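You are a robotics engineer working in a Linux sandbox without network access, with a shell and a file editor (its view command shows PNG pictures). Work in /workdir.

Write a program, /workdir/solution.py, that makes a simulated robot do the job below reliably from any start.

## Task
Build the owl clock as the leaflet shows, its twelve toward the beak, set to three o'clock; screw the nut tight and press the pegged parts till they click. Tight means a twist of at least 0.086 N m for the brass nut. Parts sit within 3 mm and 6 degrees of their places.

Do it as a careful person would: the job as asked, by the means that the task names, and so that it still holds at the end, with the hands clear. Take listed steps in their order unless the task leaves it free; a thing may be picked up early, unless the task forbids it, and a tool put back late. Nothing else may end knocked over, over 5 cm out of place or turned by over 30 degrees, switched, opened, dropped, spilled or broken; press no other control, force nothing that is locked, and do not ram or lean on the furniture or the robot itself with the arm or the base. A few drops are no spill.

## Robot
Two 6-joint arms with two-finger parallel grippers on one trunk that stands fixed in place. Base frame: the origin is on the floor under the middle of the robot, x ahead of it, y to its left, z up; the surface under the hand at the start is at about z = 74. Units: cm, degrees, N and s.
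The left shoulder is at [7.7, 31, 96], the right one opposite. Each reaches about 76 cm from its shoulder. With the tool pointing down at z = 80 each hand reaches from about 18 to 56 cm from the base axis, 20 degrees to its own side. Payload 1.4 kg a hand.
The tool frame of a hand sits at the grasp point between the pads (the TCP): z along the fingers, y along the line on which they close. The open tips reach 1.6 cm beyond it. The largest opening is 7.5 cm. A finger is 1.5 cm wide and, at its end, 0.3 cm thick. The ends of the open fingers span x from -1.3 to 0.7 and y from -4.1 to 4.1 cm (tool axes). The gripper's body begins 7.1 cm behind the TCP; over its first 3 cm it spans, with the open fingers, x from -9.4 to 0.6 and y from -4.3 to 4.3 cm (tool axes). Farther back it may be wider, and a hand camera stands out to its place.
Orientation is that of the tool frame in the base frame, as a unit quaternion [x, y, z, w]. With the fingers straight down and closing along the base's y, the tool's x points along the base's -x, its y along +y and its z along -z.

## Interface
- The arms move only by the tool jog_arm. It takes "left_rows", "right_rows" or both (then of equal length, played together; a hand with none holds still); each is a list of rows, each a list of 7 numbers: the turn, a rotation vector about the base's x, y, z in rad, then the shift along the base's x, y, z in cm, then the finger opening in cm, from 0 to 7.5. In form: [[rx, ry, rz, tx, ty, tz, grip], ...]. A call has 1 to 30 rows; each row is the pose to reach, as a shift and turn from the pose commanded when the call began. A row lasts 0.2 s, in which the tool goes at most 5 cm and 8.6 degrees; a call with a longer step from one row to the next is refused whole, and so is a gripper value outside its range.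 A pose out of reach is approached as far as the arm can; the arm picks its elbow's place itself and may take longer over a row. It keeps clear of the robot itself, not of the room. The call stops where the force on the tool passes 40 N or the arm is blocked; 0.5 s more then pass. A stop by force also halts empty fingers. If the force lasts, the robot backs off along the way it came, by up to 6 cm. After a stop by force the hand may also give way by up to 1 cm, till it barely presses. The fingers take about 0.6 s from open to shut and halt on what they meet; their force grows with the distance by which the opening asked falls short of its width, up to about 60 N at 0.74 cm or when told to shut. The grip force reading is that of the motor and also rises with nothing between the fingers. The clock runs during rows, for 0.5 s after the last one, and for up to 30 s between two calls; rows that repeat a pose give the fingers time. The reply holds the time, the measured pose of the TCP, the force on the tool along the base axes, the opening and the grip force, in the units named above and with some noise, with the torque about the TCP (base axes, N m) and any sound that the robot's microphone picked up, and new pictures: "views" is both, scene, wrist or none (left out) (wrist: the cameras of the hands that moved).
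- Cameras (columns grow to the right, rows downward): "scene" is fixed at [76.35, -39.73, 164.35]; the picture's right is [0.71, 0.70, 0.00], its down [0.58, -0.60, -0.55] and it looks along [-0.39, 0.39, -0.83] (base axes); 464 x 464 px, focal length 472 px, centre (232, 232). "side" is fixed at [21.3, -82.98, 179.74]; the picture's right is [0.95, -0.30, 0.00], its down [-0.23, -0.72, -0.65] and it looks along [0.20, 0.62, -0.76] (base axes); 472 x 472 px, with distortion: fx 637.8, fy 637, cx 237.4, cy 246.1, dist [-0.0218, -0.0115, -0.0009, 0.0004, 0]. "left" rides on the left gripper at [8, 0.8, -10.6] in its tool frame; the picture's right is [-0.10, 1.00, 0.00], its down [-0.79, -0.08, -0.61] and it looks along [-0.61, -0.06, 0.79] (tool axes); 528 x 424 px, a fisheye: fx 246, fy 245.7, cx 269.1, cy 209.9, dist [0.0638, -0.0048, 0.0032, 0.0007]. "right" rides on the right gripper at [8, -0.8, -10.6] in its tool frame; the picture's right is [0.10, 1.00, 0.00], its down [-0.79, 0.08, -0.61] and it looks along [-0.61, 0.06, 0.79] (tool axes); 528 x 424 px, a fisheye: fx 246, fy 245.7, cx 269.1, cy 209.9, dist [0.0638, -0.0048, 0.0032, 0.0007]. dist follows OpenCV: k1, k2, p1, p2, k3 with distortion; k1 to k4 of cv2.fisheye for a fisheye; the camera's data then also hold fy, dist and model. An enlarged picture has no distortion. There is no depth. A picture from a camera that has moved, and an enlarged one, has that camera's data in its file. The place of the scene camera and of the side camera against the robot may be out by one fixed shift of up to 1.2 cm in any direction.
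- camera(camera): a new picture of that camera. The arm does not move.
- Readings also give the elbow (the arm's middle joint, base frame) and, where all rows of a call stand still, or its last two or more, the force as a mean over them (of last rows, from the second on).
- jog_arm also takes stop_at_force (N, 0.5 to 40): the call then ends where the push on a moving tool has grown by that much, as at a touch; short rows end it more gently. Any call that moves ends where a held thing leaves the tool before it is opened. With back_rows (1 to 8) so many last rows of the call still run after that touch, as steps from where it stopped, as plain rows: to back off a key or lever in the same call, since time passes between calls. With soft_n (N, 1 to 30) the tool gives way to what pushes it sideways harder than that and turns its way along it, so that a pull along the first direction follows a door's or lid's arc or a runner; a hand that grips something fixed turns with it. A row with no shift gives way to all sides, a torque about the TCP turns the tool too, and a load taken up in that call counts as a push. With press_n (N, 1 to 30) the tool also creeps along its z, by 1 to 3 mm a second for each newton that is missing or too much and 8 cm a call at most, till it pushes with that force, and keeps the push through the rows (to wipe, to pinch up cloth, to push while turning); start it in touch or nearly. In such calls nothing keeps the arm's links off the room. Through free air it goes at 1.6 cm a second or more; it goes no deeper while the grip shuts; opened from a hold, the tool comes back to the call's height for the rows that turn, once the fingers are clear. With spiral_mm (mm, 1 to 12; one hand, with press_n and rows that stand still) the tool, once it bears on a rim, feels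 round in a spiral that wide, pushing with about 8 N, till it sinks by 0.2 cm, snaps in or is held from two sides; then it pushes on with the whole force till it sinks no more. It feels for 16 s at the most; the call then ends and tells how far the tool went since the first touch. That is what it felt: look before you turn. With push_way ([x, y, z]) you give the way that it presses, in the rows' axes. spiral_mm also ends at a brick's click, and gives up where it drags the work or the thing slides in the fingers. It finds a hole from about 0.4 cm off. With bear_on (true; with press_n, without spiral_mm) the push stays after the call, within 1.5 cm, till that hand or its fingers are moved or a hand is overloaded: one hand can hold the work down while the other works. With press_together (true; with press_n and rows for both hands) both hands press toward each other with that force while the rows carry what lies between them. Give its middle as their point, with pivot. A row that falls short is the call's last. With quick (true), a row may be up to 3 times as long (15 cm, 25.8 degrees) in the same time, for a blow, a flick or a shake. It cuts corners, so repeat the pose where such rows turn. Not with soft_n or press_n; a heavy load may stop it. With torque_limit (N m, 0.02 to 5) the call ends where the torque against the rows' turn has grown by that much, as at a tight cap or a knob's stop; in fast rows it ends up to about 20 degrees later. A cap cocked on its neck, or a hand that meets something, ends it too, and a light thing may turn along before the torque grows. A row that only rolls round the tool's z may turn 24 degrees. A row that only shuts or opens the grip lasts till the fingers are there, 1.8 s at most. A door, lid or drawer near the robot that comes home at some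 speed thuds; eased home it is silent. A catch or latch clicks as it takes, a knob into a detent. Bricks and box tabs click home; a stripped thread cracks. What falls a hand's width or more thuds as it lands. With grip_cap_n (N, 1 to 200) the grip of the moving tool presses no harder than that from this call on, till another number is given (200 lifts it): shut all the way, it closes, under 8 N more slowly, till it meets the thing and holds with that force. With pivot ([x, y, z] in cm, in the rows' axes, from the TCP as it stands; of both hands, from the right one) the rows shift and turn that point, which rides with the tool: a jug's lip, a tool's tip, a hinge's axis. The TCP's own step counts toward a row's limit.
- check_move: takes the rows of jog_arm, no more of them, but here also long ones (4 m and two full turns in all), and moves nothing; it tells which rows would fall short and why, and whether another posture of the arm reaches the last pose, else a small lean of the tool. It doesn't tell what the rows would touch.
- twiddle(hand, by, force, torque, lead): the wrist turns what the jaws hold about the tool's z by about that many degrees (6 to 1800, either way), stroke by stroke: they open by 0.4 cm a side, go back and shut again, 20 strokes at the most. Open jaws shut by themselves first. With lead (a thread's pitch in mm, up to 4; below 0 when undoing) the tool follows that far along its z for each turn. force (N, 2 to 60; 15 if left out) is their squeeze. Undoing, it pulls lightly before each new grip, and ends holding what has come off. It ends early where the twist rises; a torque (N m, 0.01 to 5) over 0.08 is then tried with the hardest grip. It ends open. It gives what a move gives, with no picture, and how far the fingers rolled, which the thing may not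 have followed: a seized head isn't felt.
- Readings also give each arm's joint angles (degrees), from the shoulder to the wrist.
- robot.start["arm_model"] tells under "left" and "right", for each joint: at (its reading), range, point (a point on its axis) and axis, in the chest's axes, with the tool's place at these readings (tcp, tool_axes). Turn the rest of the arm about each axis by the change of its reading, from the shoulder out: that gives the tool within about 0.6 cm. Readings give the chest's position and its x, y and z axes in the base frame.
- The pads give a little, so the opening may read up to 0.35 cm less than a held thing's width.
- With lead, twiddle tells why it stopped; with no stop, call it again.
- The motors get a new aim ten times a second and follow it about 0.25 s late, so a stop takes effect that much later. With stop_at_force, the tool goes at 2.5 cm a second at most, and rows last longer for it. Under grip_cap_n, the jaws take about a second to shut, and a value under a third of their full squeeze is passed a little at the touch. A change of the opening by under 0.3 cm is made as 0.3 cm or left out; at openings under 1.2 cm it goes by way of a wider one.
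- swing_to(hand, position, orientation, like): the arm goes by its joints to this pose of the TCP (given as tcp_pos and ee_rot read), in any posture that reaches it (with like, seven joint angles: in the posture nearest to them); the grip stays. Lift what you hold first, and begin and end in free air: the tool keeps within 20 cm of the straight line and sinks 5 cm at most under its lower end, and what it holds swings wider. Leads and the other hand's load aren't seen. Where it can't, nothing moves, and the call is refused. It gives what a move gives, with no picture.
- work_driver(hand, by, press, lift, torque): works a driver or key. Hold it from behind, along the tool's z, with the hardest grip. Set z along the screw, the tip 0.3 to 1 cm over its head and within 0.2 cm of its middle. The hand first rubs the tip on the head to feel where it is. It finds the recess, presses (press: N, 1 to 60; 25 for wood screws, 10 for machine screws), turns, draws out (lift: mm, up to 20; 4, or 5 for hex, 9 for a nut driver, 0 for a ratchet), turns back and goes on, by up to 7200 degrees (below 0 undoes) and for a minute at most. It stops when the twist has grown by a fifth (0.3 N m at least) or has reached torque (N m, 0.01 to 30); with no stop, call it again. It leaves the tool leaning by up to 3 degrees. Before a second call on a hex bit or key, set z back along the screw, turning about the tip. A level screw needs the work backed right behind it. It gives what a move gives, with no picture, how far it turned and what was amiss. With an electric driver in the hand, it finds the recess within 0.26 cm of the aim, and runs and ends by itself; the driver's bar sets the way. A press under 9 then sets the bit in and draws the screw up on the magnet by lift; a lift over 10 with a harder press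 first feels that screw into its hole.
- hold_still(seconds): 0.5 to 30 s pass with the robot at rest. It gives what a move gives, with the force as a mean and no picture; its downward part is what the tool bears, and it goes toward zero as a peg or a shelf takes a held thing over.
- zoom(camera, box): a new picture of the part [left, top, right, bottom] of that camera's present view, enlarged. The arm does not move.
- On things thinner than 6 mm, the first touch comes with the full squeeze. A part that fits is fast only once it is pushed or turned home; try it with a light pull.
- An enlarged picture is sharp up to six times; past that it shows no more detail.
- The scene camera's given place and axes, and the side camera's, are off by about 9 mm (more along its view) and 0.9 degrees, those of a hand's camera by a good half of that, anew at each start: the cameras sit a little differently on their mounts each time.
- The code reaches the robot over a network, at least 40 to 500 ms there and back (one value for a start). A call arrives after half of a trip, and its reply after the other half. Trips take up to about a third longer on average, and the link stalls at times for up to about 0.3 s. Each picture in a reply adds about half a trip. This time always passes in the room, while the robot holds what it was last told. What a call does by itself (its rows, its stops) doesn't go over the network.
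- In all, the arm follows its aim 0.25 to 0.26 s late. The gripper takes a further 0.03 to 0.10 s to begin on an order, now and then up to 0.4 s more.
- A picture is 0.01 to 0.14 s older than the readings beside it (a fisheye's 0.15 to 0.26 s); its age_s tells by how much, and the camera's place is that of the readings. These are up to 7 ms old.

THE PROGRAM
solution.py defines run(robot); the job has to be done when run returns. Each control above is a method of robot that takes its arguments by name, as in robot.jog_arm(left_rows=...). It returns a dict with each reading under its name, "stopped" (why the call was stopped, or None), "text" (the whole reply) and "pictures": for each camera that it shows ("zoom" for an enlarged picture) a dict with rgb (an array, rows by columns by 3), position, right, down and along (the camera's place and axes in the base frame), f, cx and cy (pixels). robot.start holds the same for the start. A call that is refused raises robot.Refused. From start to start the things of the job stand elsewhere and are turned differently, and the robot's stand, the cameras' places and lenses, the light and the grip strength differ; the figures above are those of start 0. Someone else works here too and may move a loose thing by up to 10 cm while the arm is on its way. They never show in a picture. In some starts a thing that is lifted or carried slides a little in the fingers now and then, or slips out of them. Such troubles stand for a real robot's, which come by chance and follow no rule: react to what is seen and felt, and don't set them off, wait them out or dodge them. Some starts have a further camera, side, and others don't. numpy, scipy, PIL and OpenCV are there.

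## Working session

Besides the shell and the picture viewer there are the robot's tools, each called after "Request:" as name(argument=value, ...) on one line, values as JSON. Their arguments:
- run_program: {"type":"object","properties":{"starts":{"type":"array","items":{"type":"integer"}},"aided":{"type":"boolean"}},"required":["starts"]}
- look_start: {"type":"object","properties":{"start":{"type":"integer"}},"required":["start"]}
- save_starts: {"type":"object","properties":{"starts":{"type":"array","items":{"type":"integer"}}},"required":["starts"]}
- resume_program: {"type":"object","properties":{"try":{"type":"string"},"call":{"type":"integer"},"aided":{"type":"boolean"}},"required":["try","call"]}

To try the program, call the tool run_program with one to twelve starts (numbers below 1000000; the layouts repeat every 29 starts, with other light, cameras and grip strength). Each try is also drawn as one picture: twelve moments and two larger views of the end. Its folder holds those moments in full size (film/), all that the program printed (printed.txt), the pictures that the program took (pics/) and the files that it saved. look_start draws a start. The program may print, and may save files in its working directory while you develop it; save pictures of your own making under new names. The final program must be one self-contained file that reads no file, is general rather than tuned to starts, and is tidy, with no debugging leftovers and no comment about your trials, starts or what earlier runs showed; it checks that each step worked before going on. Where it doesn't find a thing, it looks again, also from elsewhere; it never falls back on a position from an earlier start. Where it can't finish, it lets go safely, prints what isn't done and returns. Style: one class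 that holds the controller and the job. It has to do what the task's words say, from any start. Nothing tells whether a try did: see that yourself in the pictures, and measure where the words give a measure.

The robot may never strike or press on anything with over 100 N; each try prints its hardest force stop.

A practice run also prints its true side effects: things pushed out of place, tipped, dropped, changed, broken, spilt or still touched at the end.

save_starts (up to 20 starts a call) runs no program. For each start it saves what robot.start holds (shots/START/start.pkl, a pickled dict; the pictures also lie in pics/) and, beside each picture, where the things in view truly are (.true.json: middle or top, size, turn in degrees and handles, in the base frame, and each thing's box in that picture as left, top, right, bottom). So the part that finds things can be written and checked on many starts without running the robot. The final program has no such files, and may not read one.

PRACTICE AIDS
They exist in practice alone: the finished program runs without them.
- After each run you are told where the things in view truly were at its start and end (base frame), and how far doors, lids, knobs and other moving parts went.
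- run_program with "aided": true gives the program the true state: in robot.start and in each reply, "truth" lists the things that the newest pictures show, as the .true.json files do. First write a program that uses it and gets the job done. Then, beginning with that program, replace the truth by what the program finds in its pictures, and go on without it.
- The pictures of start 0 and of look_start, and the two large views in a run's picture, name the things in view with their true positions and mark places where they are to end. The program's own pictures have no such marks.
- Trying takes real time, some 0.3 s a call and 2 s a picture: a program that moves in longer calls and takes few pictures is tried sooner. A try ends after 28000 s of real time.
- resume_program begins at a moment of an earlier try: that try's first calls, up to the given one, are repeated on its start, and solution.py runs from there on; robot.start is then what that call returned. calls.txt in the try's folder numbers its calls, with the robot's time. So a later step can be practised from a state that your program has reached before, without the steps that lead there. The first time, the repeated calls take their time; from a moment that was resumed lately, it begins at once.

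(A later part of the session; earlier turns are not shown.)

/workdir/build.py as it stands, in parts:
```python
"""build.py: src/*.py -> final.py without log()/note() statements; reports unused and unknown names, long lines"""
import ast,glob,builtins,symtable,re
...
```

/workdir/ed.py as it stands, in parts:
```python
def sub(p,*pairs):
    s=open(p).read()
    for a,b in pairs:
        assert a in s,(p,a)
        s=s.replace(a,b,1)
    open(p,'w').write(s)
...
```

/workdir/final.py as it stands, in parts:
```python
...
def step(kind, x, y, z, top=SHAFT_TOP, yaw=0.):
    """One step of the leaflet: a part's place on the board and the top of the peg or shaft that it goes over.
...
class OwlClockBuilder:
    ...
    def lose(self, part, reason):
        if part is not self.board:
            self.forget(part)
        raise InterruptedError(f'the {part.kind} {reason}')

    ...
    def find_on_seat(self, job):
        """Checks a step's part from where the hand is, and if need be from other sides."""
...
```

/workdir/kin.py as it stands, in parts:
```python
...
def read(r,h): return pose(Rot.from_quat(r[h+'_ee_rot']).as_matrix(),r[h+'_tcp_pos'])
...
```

```bash
cd /workdir && sed -n 1600,1960p final.py
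```

```text
                return
        raise RuntimeError('the owl board is not to be seen')

    def calibrate_arm(self, arm):
        """Learns the arm's errors by looking at the board in postures like those of the work."""
        for back, z, turn, lean in ((4, 90, 0, 12), (2, 85, -50, 0), (2, 85, 50, 0), (4, 86, 0, 28),
                                    (4, 84, 95, 0), (4, 84, -95, 0), (8, 81, 10, 8)):
            middle = apply(self.place(self.board), [0, 4, 0])
            self.go_to_view(arm, self.viewpoint(arm, middle, back, z, turn * DEG, lean * DEG))
            if not self.look_at_board(arm):
                self.seek_board(arm)

    def missing(self, kind):
        return sum(job.kind == kind for job in self.steps) > len(self.named(kind))

    def forget(self, part):
        """Gives up the knowledge of a part, but for the place near which to look for it."""
        self.lost_at = self.place(part)[:3, 3]
        self.things = [thing for thing in self.things if thing is not part]
        for job in self.steps:
            if job.part is part:
                job.part = None

    def scan(self, arm, near=None, radius=16):
        """Looks over the table from where the hand is and takes in the parts that are missing.

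        Within a radius of the place near, a part may also lie on or against other things.
        """
        picture = self.snap(arm)
        self.measure(arm, picture, self.board, 1.)
        back, eye = inverse(self.camera(arm)), self.camera(arm)[:3, 3]
        models = dict(board=MODELS['board'][4:], face=FACE_COLOURS)
        known = [(models.get(thing.kind, thing.model), back @ self.place(thing), 0) for thing in self.lying()]
        blobs = find_blobs(top_view(picture, self.camera(arm), self.hand_screens(arm), known))
        for blob in sorted(blobs, key=lambda blob: (not blob.free, np.linalg.norm(blob.middle - eye))):
            stray = near is not None and np.linalg.norm((blob.middle - near)[:2]) < radius
            if not stray:
                blob.kinds = [kind for kind in blob.kinds if blob.free and .55 < blob.area / LOOKS[kind][1] < 1.7]
            if np.linalg.norm(blob.middle - eye) < 56 and any(map(self.missing, blob.kinds)):
                self.identify(arm, blob, stray)

    def supports(self, eye, point):
        """The heights of the tops that the line of sight to a point on the table passes closely over."""
        heights, disc = self.relief(margin=0), stack(np.vstack([circle(1.6, 14), circle(.8, 6)]), 0)
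        levels = [z for z in np.unique(heights).tolist()
                  if (np.abs(self.gaps(heights, flat(*sighted(eye, point, z), z), disc)) < .02).mean() > .2]
        return levels or [TABLE]

    def fit_kind(self, arm, picture, blob, span, kind, z, tilts=None):
        """Fits a kind of part to a blob, as lying level at a height or tilted about so from it, and rates the fit."""
        camera, screens, model, level = self.camera(arm), self.hand_screens(arm), MODELS[kind], tilts is None
        tilted = pose(turn=(0, 0, 0) if level else (*tilts, 0))
        middle = z + .7 * model[0].radius * np.linalg.norm(tilted[2, :2])
        guess = inverse(camera) @ flat(*sighted(camera[:3, 3], blob.middle, middle), middle) @ tilted
        turns = np.zeros(1) if kind in ROUND else np.arange(0, 360, 8) * DEG
        spread = np.r_[.5, .5, (.2, .01, .01) if level else (.5, .15, .15), 1e-3 if kind in ROUND else .15]
        fits = []
        for sector in turns.reshape(5 if kind in FALLEN and kind not in ROUND else 1, -1):
            fit = Record(pose=guess @ flat(*-middle_of(model)))
            for leeway in (span,) if level else (span, .3):
                start = search_plane(picture, model, fit.pose, leeway, sector, screens)
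                fit = fit_edges(picture, model, start, np.diag(spread ** 2), screens, None, NEAR if level else FAR)
            sunk = max(0, TABLE - apply(camera @ fit.pose, model[0].corners)[:, 2].min())
            merit = fit.score + (.14 - .15 * abs(fit.step[2]) if level else -.3 * sunk)
            if kind in FALLEN:
                merit += .3 * fit.good[fit.edges.body > 0].sum() / 16 - .12
            fits.append(Record(merit=merit, score=fit.score, kind=kind, z=z, level=level, place=camera @ fit.pose))
        return max(fits, key=lambda fit: fit.merit)

    def identify(self, arm, blob, stray):
        """Takes an enlarged picture of a blob and adds the part whose model fits it best."""
        def fit_as(*hypothesis):
            return self.fit_kind(arm, picture, blob, 1.4 + stray, *hypothesis)

        picture = self.snap(arm, blob.middle + stack(circle(np.sqrt(blob.area) * .7 + 2 + 2 * stray), 0))
        levels, wanted = self.supports(self.camera(arm)[:3, 3], blob.middle), [*filter(self.missing, blob.kinds)]
        fallen = [kind for kind in FALLEN if own_kind(kind) in wanted and self.lost_at is not None]
        fits = [fit_as(kind, z) for kind in blob.kinds + fallen for z in levels]
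        if stray:
            fits += [fit_as(kind, levels[0] + rise, (0, 0)) for kind in blob.kinds for rise in (.5, 1.6)]
        if stray and max(fit.score for fit in fits) < .8:
            fits += [fit_as(kind, levels[0], tilts) for kind in wanted for tilts in STEEP_TILTS]
        best = max(fits, key=lambda fit: fit.merit)
        kind, found = own_kind(best.kind), best.place
        if (best.score < .6 or not self.missing(kind)
                or any(np.linalg.norm((self.place(other) - found)[:2, 3]) < 2.3 for other in self.named(kind))):
            return
        x, y, _ = apply(inverse(self.place(self.board)), found[:3, 3])
        on_board = min((plate.planes @ [x, y, .6, 1]).max() for plate in self.board.model[:4]) < 0
        sure = best.level and len(levels) == 1
        place = flat(*found[:2, 3], best.z if sure else max(TABLE, found[2, 3]), yaw_of(found))
        part = self.add_thing(best.kind, place, self.board if on_board else None)
        if not sure:
            self.tilt(part, found)
        if not self.measure(arm, picture, part, .4):
            self.things.pop()
        elif kind == 'movement':
            self.mind_tab(arm, picture, part)

    def survey(self):
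        """Calibrates each arm and camera, and finds the board and the parts."""
        for arm in self.arms[::-1]:
            views = self.overviews(arm)
            self.go_to_view(arm, views[0], 90)
            self.calibrate_camera(arm)
            if not self.look_at_board(arm):
                self.seek_board(arm)
            self.calibrate_arm(arm)
            for view in views[1:3]:
                self.go_to_view(arm, view)
                self.scan(arm)
        for kind in LOOKS:
            self.seek(kind)

    def seek(self, kind, near=None):
        """Looks for the missing parts of a kind: round the place near if given, then everywhere."""
        views = []
        if near is not None:
            views = [(self.working, self.viewpoint(self.working, near, back, z, turn * DEG, lean * DEG))
                     for back, z, turn, lean in ((6, 92, 0, 12), (14, 94, 25, 24), (0, 90, -30, 16))]
        for arm in sorted(self.arms, key=lambda arm: arm is not self.working):
            views += [(arm, view) for view in self.overviews(arm)[::-1]]
        looks = [(arm, view, near, 16) for arm, view in views]
        looks += [(arm, flat(2, 5, -4) @ view @ spin(2, 15 * DEG), self.place(self.board)[:3, 3], 60)
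                  for arm, view in views[:-9:-1]]
        for arm, view, middle, radius in looks:
            if not self.missing(kind):
                return
            arm.grip = 7.5
            self.go_to_view(arm, view)
            self.scan(arm, middle, radius)
        if self.missing(kind):
            raise RuntimeError(f'no {kind} is to be seen')

    # -------------------------------------------------------------- taking and laying down

    def lose(self, part, reason):
        if part is not self.board:
            self.forget(part)
        raise InterruptedError(f'the {part.kind} {reason}')

    def is_pegged(self, part):
        return any(part is job.part for job in self.steps)

    def reach_for(self, arm, part, tool, height):
        """Brings the tool down from a height to a pose that is given in a part's frame, correcting by sight."""
        planned, pegged = self.place(part), self.is_pegged(part)
        self.travel(arm, raised(planned @ tool, 5))
        if part.on or part is self.board:
            self.look_at_board(arm)
        if not (pegged or self.look_at(arm, part, 1.8)):
            self.lose(part, 'is not where it was')
        change = step_between(planned, self.place(part))
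        if np.linalg.norm(change[:2]) > 1.2 or abs(change[5]) > 12 * DEG:
            raise InterruptedError(f'the {part.kind} lies a little elsewhere')
        self.approach(arm, self.place(part) @ tool, height)
        if not (self.look_at(arm, part) or pegged or self.look_at(arm, part, 1.)):
            self.lose(part, 'has gone from under the hand')
        self.come_down(arm, self.place(part) @ tool, height)

    def hold(self, arm, part):
        part.taken = part.in_hand = inverse(self.tool(arm)) @ self.place(part)
        part.width, part.slid, arm.holds = arm.gap, False, part

    def take(self, arm, part, grasp):
        """Shuts the fingers on a part with a grasp."""
        arm.grip = opening = self.opening(part, grasp)
        self.reach_for(arm, part, grasp.tool, grasp.high - grasp.low + .6)
        self.set_grip(arm, 0, grip_cap_n=FIRM_GRIP if part.kind == 'movement' else CARRY_GRIP)
        self.loosen(part, .3)
        self.look_at(arm, part, 0 if self.is_pegged(part) else .6)
        aside = step_between(self.tool(arm), self.place(part) @ grasp.tool)[0]
        if not -.5 < arm.gap - grasp.width < .3 or abs(aside) > .65:
            self.set_grip(arm, opening)
            raise InterruptedError(f'the fingers have missed the {part.kind}')
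        self.hold(arm, part)

    def look_at_held(self, arm, picture=None):
        if not self.measure_held(arm, picture):
            raise InterruptedError(f'the {arm.holds.kind} has slid in the fingers')

    def pick(self, arm, part, grasp):
        self.take(arm, part, grasp)
        self.rise(arm, 1.8)
        self.look_at_held(arm)

    def let_go(self, arm, on=None, spare=1.):
        part = arm.holds
        place = self.place(part)
        arm.holds = None
        self.put(part, place, on, .3)
        self.set_grip(arm, arm.gap + spare)

    def lay_down(self, arm, spot):
        """Lays the held part down at a spot. One that was turned, or doesn't show there, has to be found anew."""
        part, bad_spots = arm.holds, self.bad_spots
        self.bad_spots = np.vstack([bad_spots, spot[:2, 3]])
        self.travel(arm, raised(spot @ inverse(part.in_hand), 2.5))
        self.measure_held(arm)
        self.approach(arm, spot @ inverse(part.in_hand), .8)
        self.dip(arm, (self.place(part) - spot)[2, 3] + .2)
        self.let_go(arm)
        part.z, self.bad_spots = TABLE, bad_spots
        self.rise(arm, 3)
        if spot[2, 2] < .9 or not self.look_at(arm, part, 1.2):
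            self.forget(part)
        if spot[2, 2] < .9 and own_kind(part.kind) in FLAT:
            self.sweep(self.plan_sweep(apply(spot, corners_of(part.model)), [bearing((0, 0), spot[:2, 2])], 2.))

    def put_aside(self, arm):
        """Lays the held part on the nearest free spot that the hand reaches, to be examined anew."""
        part = arm.holds
        grasp = Record(tool=inverse(part.in_hand), width=part.width)
        spots = self.free_spots(part, np.arange(0, 360, 20) * DEG)
        costs = self.grasp_costs(arm, [grasp], raised(spots, .2), self.surroundings(part), 1.1)[:, 0]
        costs += np.linalg.norm((spots - self.place(part))[:, :2, 3], axis=1) / 15
        self.lay_down(arm, spots[costs.argmin()])
        self.forget(part)

    def drag(self, job, part):
        """Slides a part that no grasp reaches along with the fingertips."""
        plan = self.plan_drag(job, part)
        job.drags.append(plan.way if plan else 0.)
        if plan is None:
            self.lose(part, 'is hard to get at')
        arm, touch, z = plan.arm, plan.touch, self.place(part)[2, 3]
        arm.grip = touch.width
        self.reach_for(arm, part, touch.tool, 1.6)
        self.push(arm, 4)
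        path = self.line(arm, self.tool(arm), plan.spot @ touch.tool)
        self.glide(arm, [q + self.strain(arm, 4, q) for q in path], speed=1.)
        moved = self.tool(arm) @ inverse(touch.tool)
        self.put(part, flat(*moved[:2, 3], z, yaw_of(moved)), part.on)
        self.relax(arm)
        self.rise(arm, 4)
        if not self.look_at(arm, part, 1.8):
            self.lose(part, 'has not kept up with the fingertips')

    def sweep(self, plan):
        """Draws the fingertips level through the place where a thing stands, to push it over or along."""
        if not np.isfinite(plan.cost):
            return
        arm, arm.grip = plan.arm, 0.
        self.travel(arm, raised(plan.start, 5), 83)
        self.approach(arm, plan.start, 1.5)
        self.come_down(arm, plan.start, 1.5, .4)
        self.shift(arm, plan.end, speed=.8)
        self.rise(arm, 4)

    def upset(self, job, part):
        """Gives a push to a part that stands on edge, or that may do so or lean on something."""
        def plan():
            return self.plan_sweep(apply(self.place(part), corners_of(part.model)), ways, height, part)

        ways = [way for way in np.arange(0, 360, 30) * DEG if not job.drags or abs(np.sin(way - job.drags[-1])) > .7]
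        height = (1.4, .5)[len(job.drags) % 2]
        if part.kind in STANDING:
            ways, height = yaw_of(self.place(part)) + np.array([0, np.pi]), 1.9
        first = plan()
        job.drags.append(first.way)
        if np.isfinite(first.cost):
            self.go_to_view(first.arm, raised(first.start, 5))
            self.look_at(first.arm, part, 1.2)
            self.sweep(plan())
        self.forget(part)

    def shift_board(self):
        """Where pegs lie out of reach, takes the board by its frame and slides it a little."""
        plan = self.plan_board_shift()
        if plan is None:
            return
        arm, tool = plan.arm, plan.grasp.tool
        self.take(arm, self.board, plan.grasp)
        try:
            self.shift(arm, plan.spot @ tool, 1.)
            lag = step_between(self.place(self.board), plan.spot)
            self.shift(arm, nudge(plan.spot, lag * [1, 1, 0, 0, 0, 1]) @ tool, 1.)
            self.relax(arm)
        finally:
            self.let_go(arm)
            self.board.z = TABLE
        self.seek_board(arm)

    def empty_hand(self):
        """After a setback, gets rid of what the working hand holds, or takes note that it is gone."""
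        arm = self.working
        part = arm.holds
        if part is None:
            return
        if self.is_pegged(part):
            self.let_go(arm, self.board)
            self.rise(arm, 3)
        elif arm.gap < part.width - .35:
            self.forget(part)
            arm.holds = None
        else:
            self.put_aside(arm)

    # -------------------------------------------------------------- fitting a part

    def shaft_marks(self):
        """The things that show where the shaft is: the movement, and the hands that sit on it."""
        return [thing for kind in ('movement', *POINTERS) for thing in self.named(kind) if thing.done]

    def look_at_work(self, arm, job):
        """Measures the board, the held part and, if it is to go on the shaft, what shows of that."""
        part, before = arm.holds, self.goal_of(job)
        if not self.look_at_board(arm):
            self.rise(arm, 3)
            self.seek_board(arm)
            return False
        goal = self.goal_of(job)
        picture = self.snap(arm, np.vstack([self.bounds(part, 1), apply(goal, stack(circle(2.5), 0))]))
        self.look_at_held(arm, picture)
        for thing in self.shaft_marks() if job.top > 6 else [self.board]:
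            self.measure(arm, picture, thing)
        tips = apply(inverse(part.in_hand), self.hand_points(arm, arm.gap))[:, 2].min()
        if tips < -.15 or part.slid and job.kind in POINTERS + ('cap',):
            raise InterruptedError(f'the {job.kind} has slid in the fingers')
        return np.linalg.norm((goal - before)[:2, 3]) < 1

    def mouth(self, job, turn):
        """The part's pose where it just meets its peg or shaft."""
        return raised(self.goal_of(job) @ flat(yaw=turn), job.top - job.place[2, 3])

    def depth(self, arm, job):
        """How far the held part has passed the top of its peg or shaft."""
        return (self.mouth(job, 0) - self.place(arm.holds))[2, 3]

    def tool_for(self, arm, place):
        """The tool's pose with the held part at a place, tilted a little if the arm would be too stretched."""
        outward = flat(*place[:3, 3], bearing(arm.shoulder, place[:3, 3]))
        tools = outward @ spin(1, np.linspace(0, -3, 13) * DEG) @ inverse(outward) @ place @ inverse(arm.holds.in_hand)
        return next((tool for tool in tools if self.solve(arm, tool)[1] > 1.2), tools[-1])

    def come_over_peg(self, arm, job, turn):
        """Carries the held part to 2 cm above its peg."""
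        for _ in range(4):
            tool = self.tool_for(arm, self.mouth(job, turn))
            if min(self.room(arm, raised(tool, height)) for height in (job.place[2, 3] - job.top, 2)) < -.04:
                break
            self.travel(arm, raised(tool, 2))
            if self.look_at_work(arm, job):
                return
        raise InterruptedError(f'the {job.kind} cannot be put in as it is held')

    def thread_on(self, arm, job, turn):
        """Lowers the held part over its peg or shaft. Each miss tells where the peg is not."""
        def catches(offsets):
            distances = np.linalg.norm(OFFSETS - offsets[..., None, :], axis=-1)
            return 1 / (1 + (distances / job.slack) ** 6)

        self.come_over_peg(arm, job, turn)
        along = flat(yaw=self.heading(self.tool(arm)))[:2, :2]
        belief = (1 + (((OFFSETS @ along + [.02, 0]) / [.09, .06]) ** 2).sum(1) / 4) ** -3
        for _ in range(12):
            chances = catches(OFFSETS) @ belief
            for count in range(12):
                aim = flat(*OFFSETS[chances.argmax()]) @ self.mouth(job, turn)
                self.approach(arm, self.tool_for(arm, aim), HOVER)
                if count == 0 and not self.look_at_work(arm, job):
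```

```bash
cd /workdir && sed -n 1960,2340p final.py
```

```text
                if count == 0 and not self.look_at_work(arm, job):
                    self.come_over_peg(arm, job, turn)
                    continue
                landing = self.landing(arm, self.mouth(job, turn), arm.holds.in_hand)
                if catches(landing) @ belief > chances.max() * (.85 - .05 * count):
                    break
            else:
                raise InterruptedError('the hand does not settle over the peg')
            self.dip(arm, .7 - self.depth(arm, job))
            for newtons, least in ((4, -1), (9, .13)):
                if least < self.depth(arm, job) < job.sunk + .08 and not self.clicked:
                    self.push(arm, newtons)
            if self.depth(arm, job) > job.sunk or self.clicked:
                return
            if self.depth(arm, job) > .13:
                self.shift(arm, raised(self.tool(arm), 1), speed=.5)
            belief = belief * (1 - .85 * catches(landing))
        raise InterruptedError(f'the {job.kind} does not find its peg')

    def slide_down(self, arm, job):
        """Slides a part down its peg till it is near its seat. Where the shaft catches it, it is jiggled."""
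        def way_left():
            return (self.goal_of(job) - self.place(arm.holds))[:3, 3]

        for attempt, aside in enumerate(JIGGLE if job.top > 6 else JIGGLE[:2]):
            if self.clicked or -way_left()[2] < job.stop:
                break
            if attempt and job.top > 6:
                self.shift(arm, raised(self.tool(arm), .3), speed=.3)
            beyond = min(.5, .3 * attempt + (-.05 if job.kind == 'face' else .3))
            self.shift(arm, pose(way_left() + aside - [0, 0, beyond]) @ self.tool(arm), speed=.4)
        return -way_left()[2] < job.stop

    def drive_home(self, arm, job):
        """Slides the held part down its peg and presses it till it clicks, unless it is caught on the shaft."""
        if (self.slide_down(arm, job) or job.top < 6) and job.clicks and not self.clicked:
            self.set_grip(arm, 0, grip_cap_n=FIRM_GRIP)
            self.press_home(arm, (5, 9, 13, 17, 21, 25)[:4 if job.kind in POINTERS else 6])

    def is_on_peg(self, arm, job):
        """Whether a part that has not clicked, and may have slid in the fingers, sits well down on its peg."""
        self.measure_held(arm)
        self.look_at_board(arm)
        aside = np.linalg.norm((self.place(arm.holds) - self.goal_of(job))[:2, 3])
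        least = job.sunk if job.clicks else job.top - job.place[2, 3] - job.stop - .45
        return aside < .7 and self.depth(arm, job) > least

    def press_home(self, arm, forces):
        """Presses harder and harder till it clicks."""
        for newtons in forces:
            if self.clicked:
                break
            self.push(arm, newtons)
            if self.cut_short:
                break
        self.relax(arm)

    def press_from_above(self, job):
        """Presses a part that sits on its peg with the fingertips.

        They come down on an arc that leads toward the shoulder, so they straddle the shaft across that way.
        """
        part, (top, gap) = job.part, TOPS[job.kind]
        here, touches = self.place(part), touch_table(0, 0, top, gap)
        on_shaft = job.kind in POINTERS + ('movement',)
        maps = [self.relief(part, margin) for margin in (.1, .4)] if job.top < 6 else []
        costs = [self.grasp_costs(arm, touches, here[None], maps, 0)[0]
                 + [(touch.lean / DEG / 12) ** 2
                    + 6 * on_shaft * abs(np.sin(yaw_of(here) + touch.heading - bearing(arm.shoulder, here[:3, 3])))
                    for touch in touches] for arm in self.arms]
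        index, best = np.unravel_index(np.argmin(costs), np.shape(costs))
        arm, tool = self.arms[index], touches[best].tool
        height = max(.6, (SHAFT_TOP if on_shaft else job.top) + .4 - part.z - top)
        arm.grip = gap
        self.travel(arm, raised(here @ tool, height + 2.4))
        if not self.look_at_board(arm):
            self.seek_board(arm)
            self.travel(arm, raised(self.place(part) @ tool, height + 2.4))
        self.approach(arm, self.place(part) @ tool, height)
        self.come_down(arm, self.place(part) @ tool, height, .1)
        self.press_home(arm, (6, 12, 17, 22, 26, 30, 34) if job.clicks else (4, 8))
        self.rise(arm, height + 2.4)

    def check_seat(self, arm, job):
        """Looks at a part on its peg. Returns how high above its seat it sits and how far it is turned."""
        part = job.part
        if not self.look_at_board(arm):
            self.seek_board(arm)
        picture = self.snap(arm, self.bounds(part, 1.5))
        if job.top > 6:
            self.measure(arm, picture, self.named('movement')[0])
        goal = self.goal_of(job)
        seat = flat(*goal[:2, 3], self.place(part)[2, 3], yaw_of(self.place(part)))
        spread = np.diag([.035, .035, .3, .01, .01, 1e-3 if part.kind in ROUND else .1]) ** 2
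        guess, screens = inverse(self.camera(arm)) @ seat, self.screens(arm, part)
        turns = [0.] if part.kind in ROUND else np.arange(-8, 9) * 4 * DEG
        model = [body for body in part.model if body.lines != 'hole' or part.kind == 'nut']
        starts = (guess, inverse(self.camera(arm)) @ flat(*goal[:3, 3], yaw_of(seat)),
                  search_plane(picture, model, guess, .5, turns, screens))
        fit = max((fit_edges(picture, model, guess, spread, screens, start, FAR) for start in starts),
                  key=lambda fit: fit.score)
        telling = fit.good[fit.edges.body == TWELVE_MARK].sum() if part.kind == 'face' else fit.count
        if fit.score < .5 or telling < 14 or np.linalg.norm(fit.step[:2]) > .25:
            return None
        found = nudge(seat, fit.step)
        self.put(part, flat(*found[:3, 3], yaw_of(found)), self.board, .05)
        turn = 0. if part.kind in ROUND else wrap(yaw_of(found) - yaw_of(goal))
        return Record(height=(found - goal)[2, 3], turn=turn)

    # -------------------------------------------------------------- the nut

    @staticmethod
    def heading(tool):
        return np.arctan2(-tool[0, 1], tool[1, 1])

    def plan_strokes(self, place):
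        """The arm, the lean and the two headings between which the nut can be turned farthest."""
        plans = []
        for arm, lean in itertools.product(self.arms, LEANS):
            outward = bearing(arm.shoulder, place[:3, 3])
            headings = outward + np.arange(110, -111, -5) * DEG
            tool = tool_on_part(Record(x=0, y=0, heading=0, low=NUT_HOLD, high=.7), lean)
            tools = pose(place[:3, 3]) @ spin(2, headings) @ tool
            free = np.minimum(self.room(arm, tools), self.room(arm, raised(tools, 2.5))) > .2
            runs = [[heading for _, heading in run]
                    for fits, run in itertools.groupby(zip(free, headings), lambda pair: pair[0]) if fits]
            longest = max(runs, key=len, default=[outward])
            plans.append(Record(arm=arm, lean=lean, tool=tool, outward=outward, start=longest[0], end=longest[-1]))
        return max(plans, key=lambda plan: plan.start - plan.end - 3 * plan.lean)

    def turn_to(self, strokes, heading):
        """The angle by which the hand has to turn to a heading within the strokes' range."""
        return heading - strokes.outward - wrap(self.heading(self.tool(strokes.arm)) - strokes.outward)

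    def swing_round(self, arm, tool, centre, angle):
        """The joints' path that turns a tool pose by an angle about the vertical through a centre."""
        return [self.joints_for(arm, pose(centre) @ flat(yaw=turn) @ pose(-centre) @ tool)
                for turn in np.linspace(0, angle, int(abs(angle) / (6 * DEG)) + 2)]

    def turn_held(self, arm, angle, force, speed):
        """Turns the held part about its own axis while pressing it down. Returns how far it went."""
        before = self.tool(arm)
        path = self.swing_round(arm, before, self.place(arm.holds)[:3, 3], angle)
        self.glide(arm, [q + self.strain(arm, force, q) for q in path], speed)
        return wrap(self.heading(self.tool(arm)) - self.heading(before) - angle / 2) + angle / 2

    def retake_nut(self, job, strokes, heading, grip):
        """Turns the open hand to a heading above the nut, looks at it and takes it anew."""
        def goal():
            return flat(*self.goal_of(job)[:2, 3], self.place(nut)[2, 3], heading) @ strokes.tool

        arm, nut = strokes.arm, job.part
        above, arm.grip = raised(self.tool(arm), 1.8), 4.4
        if np.linalg.norm((goal() - above)[:2, 3]) > 2:
            self.travel(arm, raised(goal(), 3))
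        else:
            self.glide(arm, self.swing_round(arm, above, self.place(nut)[:3, 3], self.turn_to(strokes, heading)))
        self.approach(arm, goal(), 1.2)
        expected = nut.z
        if not self.check_seat(arm, job):
            self.find_on_seat(job) or self.lose(nut, 'is not on the shaft')
            raise InterruptedError('the nut did not show from the hand')
        nut.z = max(job.place[2, 3], expected + .4 * (nut.z - expected))
        if np.linalg.norm(self.landing(arm, goal())) > 1.:
            raise InterruptedError('the nut is no longer under the hand')
        self.come_down(arm, goal(), 1.2, deep=nut.z + NUT_HOLD - job.place[2, 3] - .13)
        self.set_grip(arm, 0, grip_cap_n=grip)
        self.put(nut, flat(*self.goal_of(job)[:2, 3], self.place(nut)[2, 3]), self.board, .05)
        self.hold(arm, nut)

    def stroke(self, job, strokes):
        """Turns the nut through one stroke, near its seat in short turns. Returns whether it is tight.

        The twist that is read includes the joints' friction, so it is set against that of earlier turns.
        """
        arm, nut, seat = strokes.arm, job.part, job.place[2, 3]
        height, firm, twist = min(self.place(nut)[2, 3] - TABLE - seat, NUT_RUN), 0, 0.
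        for _ in range(30):
            left = self.turn_to(strokes, strokes.end)
            if firm == 2 or left > -5 * DEG:
                break
            if .5 < twist / NUT_TWIST < 1 and height < .1:
                self.set_grip(arm, 0, grip_cap_n=FIRM_GRIP)
            far = (height - .09) / NUT_PITCH * 2 * np.pi
            angle = max(left, -5 * DEG if twist > NUT_TWIST / 2 else min(-far, -15 * DEG))
            turned = self.turn_held(arm, angle, force=3 if height > .45 else 1, speed=3 if far > 1 else 1)
            height += turned / (2 * np.pi) * NUT_PITCH
            self.twists.append(self.reply[arm.hand + '_ft_torque'][2])
            twist = (self.twists[-1] - np.percentile(self.twists, 40)) * (height < .17)
            firm = firm + 1 if twist > NUT_TWIST else 0
        self.relax(arm)
        self.let_go(arm, self.board, 2.)
        nut.z = seat + max(0, height)
        return firm == 2

    def slacken_nut(self, job, strokes):
        self.retake_nut(job, strokes, strokes.end, FIRM_GRIP)
        self.turn_held(strokes.arm, min(110 * DEG, strokes.start - strokes.end), 0, 1)
        self.relax(strokes.arm)
        self.let_go(strokes.arm, self.board, 2.)
        self.rise(strokes.arm, 3)

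    def screw_nut(self, job):
        """Screws the nut down stroke by stroke, and sees to it that the face under it stays true.

        The fingers slip on the nut before the thread takes harm.
        """
        strokes = self.plan_strokes(self.goal_of(job))
        face = next(step for step in self.steps if step.kind == 'face')
        arm, grip, seat = strokes.arm, NUT_GRIP, job.place[2, 3]
        for _ in range(int(20 * np.pi / (strokes.start - strokes.end + .1)) + 8):
            if arm.holds is None:
                self.retake_nut(job, strokes, strokes.start, grip)
            tight = self.stroke(job, strokes)
            if job.part.z <= seat:
                grip = min(grip + 5, FIRM_GRIP)
            if job.part.z > seat + .15:
                continue
            self.rise(arm, 3)
            found = self.find_on_seat(face)
            if found and abs(found.turn) > (4.5 if tight else 2.5) * DEG:
                if tight:
                    self.slacken_nut(job, strokes)
                self.true_up(face)
            elif tight:
                return
        raise RuntimeError('the nut does not get tight')

    # -------------------------------------------------------------- the job

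    def bring(self, job):
        """Makes the next move with a part for a step. Returns whether it has come onto its peg."""
        self.seek(job.kind, self.lost_at)
        parts = [part for part in self.named(job.kind) if not part.done]
        parts = [part for part in parts if part.on] or parts
        job.misses += 1
        if parts[-1].kind in STANDING or job.misses % 6 == 0:
            self.upset(job, parts[-1])
            return False
        plan = min((self.plan(job, part) for part in parts), key=lambda plan: plan.cost)
        if not np.isfinite(plan.cost):
            if any(np.isfinite(self.placing_costs(arm, job, plan.part)[0]).any() for arm in self.arms):
                self.drag(job, plan.part)
            else:
                self.shift_board()
            return False
        job.tried.append((plan.arm, plan.grasp))
        self.pick(plan.arm, plan.part, plan.grasp)
        job.misses = 0
        if plan.spot is not None:
            self.lay_down(plan.arm, plan.spot)
            return False
        self.clicked = False
        try:
            self.thread_on(plan.arm, job, plan.turn)
        except InterruptedError:
            if not self.clicked:
                raise
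        job.part = plan.part
        self.drive_home(plan.arm, job)
        if not (self.clicked or self.is_on_peg(plan.arm, job)):
            job.part = None
            raise InterruptedError(f'the {job.kind} has not gone onto its peg')
        if job.kind != 'nut':
            self.let_go(plan.arm, self.board)
            self.rise(plan.arm, 3)
        return True

    def find_on_seat(self, job):
        """Checks a step's part from where the hand is, and if need be from other sides."""
        arm = self.working
        for turn in (None, -40, 40):
            if turn:
                arm.grip = 7.5
                self.go_to_view(arm, self.viewpoint(arm, self.goal_of(job)[:3, 3], 3, 85, turn * DEG))
            seat = self.check_seat(arm, job)
            if seat:
                return seat
        return None

    def true_up(self, job):
        """Takes a part that is still loose on its peg and turns it till it points the right way."""
        costs = [self.placing_costs(arm, job, job.part)[0] for arm in self.arms]
        index, best = np.unravel_index(np.argmin(costs), np.shape(costs))
        arm = self.arms[index]
        self.take(arm, job.part, GRASPS[job.kind][best])
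        for _ in range(4):
            turn = wrap(yaw_of(self.goal_of(job)) - yaw_of(self.place(job.part)))
            if abs(turn) < DEG:
                break
            self.turn_held(arm, turn, 0, .5)
            self.measure_held(arm)
        if job.clicks:
            self.drive_home(arm, job)
        self.relax(arm)
        self.let_go(arm, self.board)
        self.rise(arm, 3)

    def make_fast(self, job):
        """Sees to it that a part on its peg has clicked home, sits low and points the right way.

        One that sits low and does not click under hard presses has gone home unheard, unless it is
        the movement, which may be wedged, or a flat part that has fallen and may be upside down.
        """
        if job.kind == 'face':
            self.named('movement')[0].model = SHAFT_ABOVE_FACE
        if job.kind == 'nut':
            return self.screw_nut(job)
        part, presses = job.part, 2 if job.kind in TOPS else 0
        for attempt in range(9):
            seat, loose = self.find_on_seat(job), job.clicks and not self.clicked
            if not seat and not (loose and attempt == 0 and job.kind in POINTERS):
                self.lose(part, 'is not on its peg')
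            high, suspect = not seat or seat.height > .25, job.kind in FLAT and part.strayed
            if seat and not self.clicked and abs(seat.turn) > min(2 + .8 * attempt, 5.5) * DEG:
                self.true_up(job)
            elif (loose or high) and presses:
                presses -= 1
                self.press_from_above(job)
            elif not self.clicked and (high or suspect or job.kind == 'movement'):
                part.kind, job.part = 'overturned ' * suspect + job.kind, None
                raise InterruptedError(f'the {job.kind} does not go home, and is taken off again')
            else:
                doubts = {'was not heard to click': loose, 'sits high': high, 'is askew': abs(seat.turn) > 6 * DEG}
                self.flaws += [f'the {job.kind} {doubt}' for doubt, true in doubts.items() if true]
                return
        raise RuntimeError(f'the {job.kind} cannot be turned true')

    def tick_off(self, job):
        """Marks a step as done. A clock hand is from now on taken to be centred on the shaft."""
        part = job.part
        part.done, part.z = True, job.place[2, 3]
        if job.kind in POINTERS:
            seat = flat(*self.goal_of(job)[:3, 3], yaw_of(self.place(part)))
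            self.put(part, seat, self.named('movement')[0], .008)
            self.spread[part.slots[2:4], part.slots[2:4]] += [(2 * DEG) ** 2, .04 ** 2]

    def install(self, job):
        """Does one step of the leaflet, and goes on after setbacks."""
        for _ in range(30):
            with going_on():
                self.empty_hand()
                if job.part or self.bring(job):
                    self.make_fast(job)
                    return self.tick_off(job)
        raise RuntimeError(f'the {job.kind} cannot be put in its place')

    def prepare_board(self):
        for _ in range(4):
            with going_on():
                return self.shift_board()

    def withdraw(self):
        """Lets go of what is held, and takes the hand away from the work."""
        for _ in range(3):
            with contextlib.suppress(*TROUBLES, self.robot.Refused):
                self.empty_hand()
                return self.park(self.working)

    def build(self):
        try:
            self.survey()
            self.prepare_board()
            for job in self.steps:
                self.install(job)
            print(', but '.join(['The owl clock is built', *self.flaws]) + '.')
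        except (*TROUBLES, self.robot.Refused) as reason:
            left = [job.kind for job in self.steps if not (job.part and job.part.done)]
            print(f'Giving up: {reason}. Not done: {", ".join(left)}.')
        self.withdraw()


def run(robot):
    OwlClockBuilder(robot).build()
```

```bash
cd /workdir && mkdir -p tmp/src044 && cp src/*.py tmp/src044/ && cp final.py tmp/final044.py && cat > tmp/e_last.py <<'E'
from ed import sub
import glob
def where(s): return next(f for f in glob.glob('src/*.py') if s in open(f).read())
a="            self.find_on_seat(job) or self.lose(nut, 'is not on the shaft')\n"
sub(where(a),(a,"            if not self.find_on_seat(job):\n                self.lose(nut, 'is not on the shaft')\n"))
b="next(step for step in self.steps if step.kind == 'face')"
sub(where(b),(b,"next(other for other in self.steps if other.kind == 'face')"))
E
PYTHONPATH=. python tmp/e_last.py && printf '\n\n' >> src/c_task.py && python build.py && diff tmp/final044.py final.py; cp final.py solution.py && grep -n -E "open\(|pickle|truth|/workdir|import " solution.py; python -c "import ast;ast.parse(open('solution.py').read())"; md5sum solution.py
```

```text
unused globals []
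lines 2336 long []
771a772,773
> 
> 
2120c2122,2123
<             self.find_on_seat(job) or self.lose(nut, 'is not on the shaft')
---
>             if not self.find_on_seat(job):
>                 self.lose(nut, 'is not on the shaft')
2168c2171
<         face = next(step for step in self.steps if step.kind == 'face')
---
>         face = next(other for other in self.steps if other.kind == 'face')
7:import contextlib
8:import itertools
9:import re
10:from types import SimpleNamespace as Record
12:import cv2
13:import numpy as np
14:from scipy.spatial import ConvexHull
15:from scipy.spatial.transform import Rotation
26c242f7f13a32a5174ef7efae1367d6  solution.py
```

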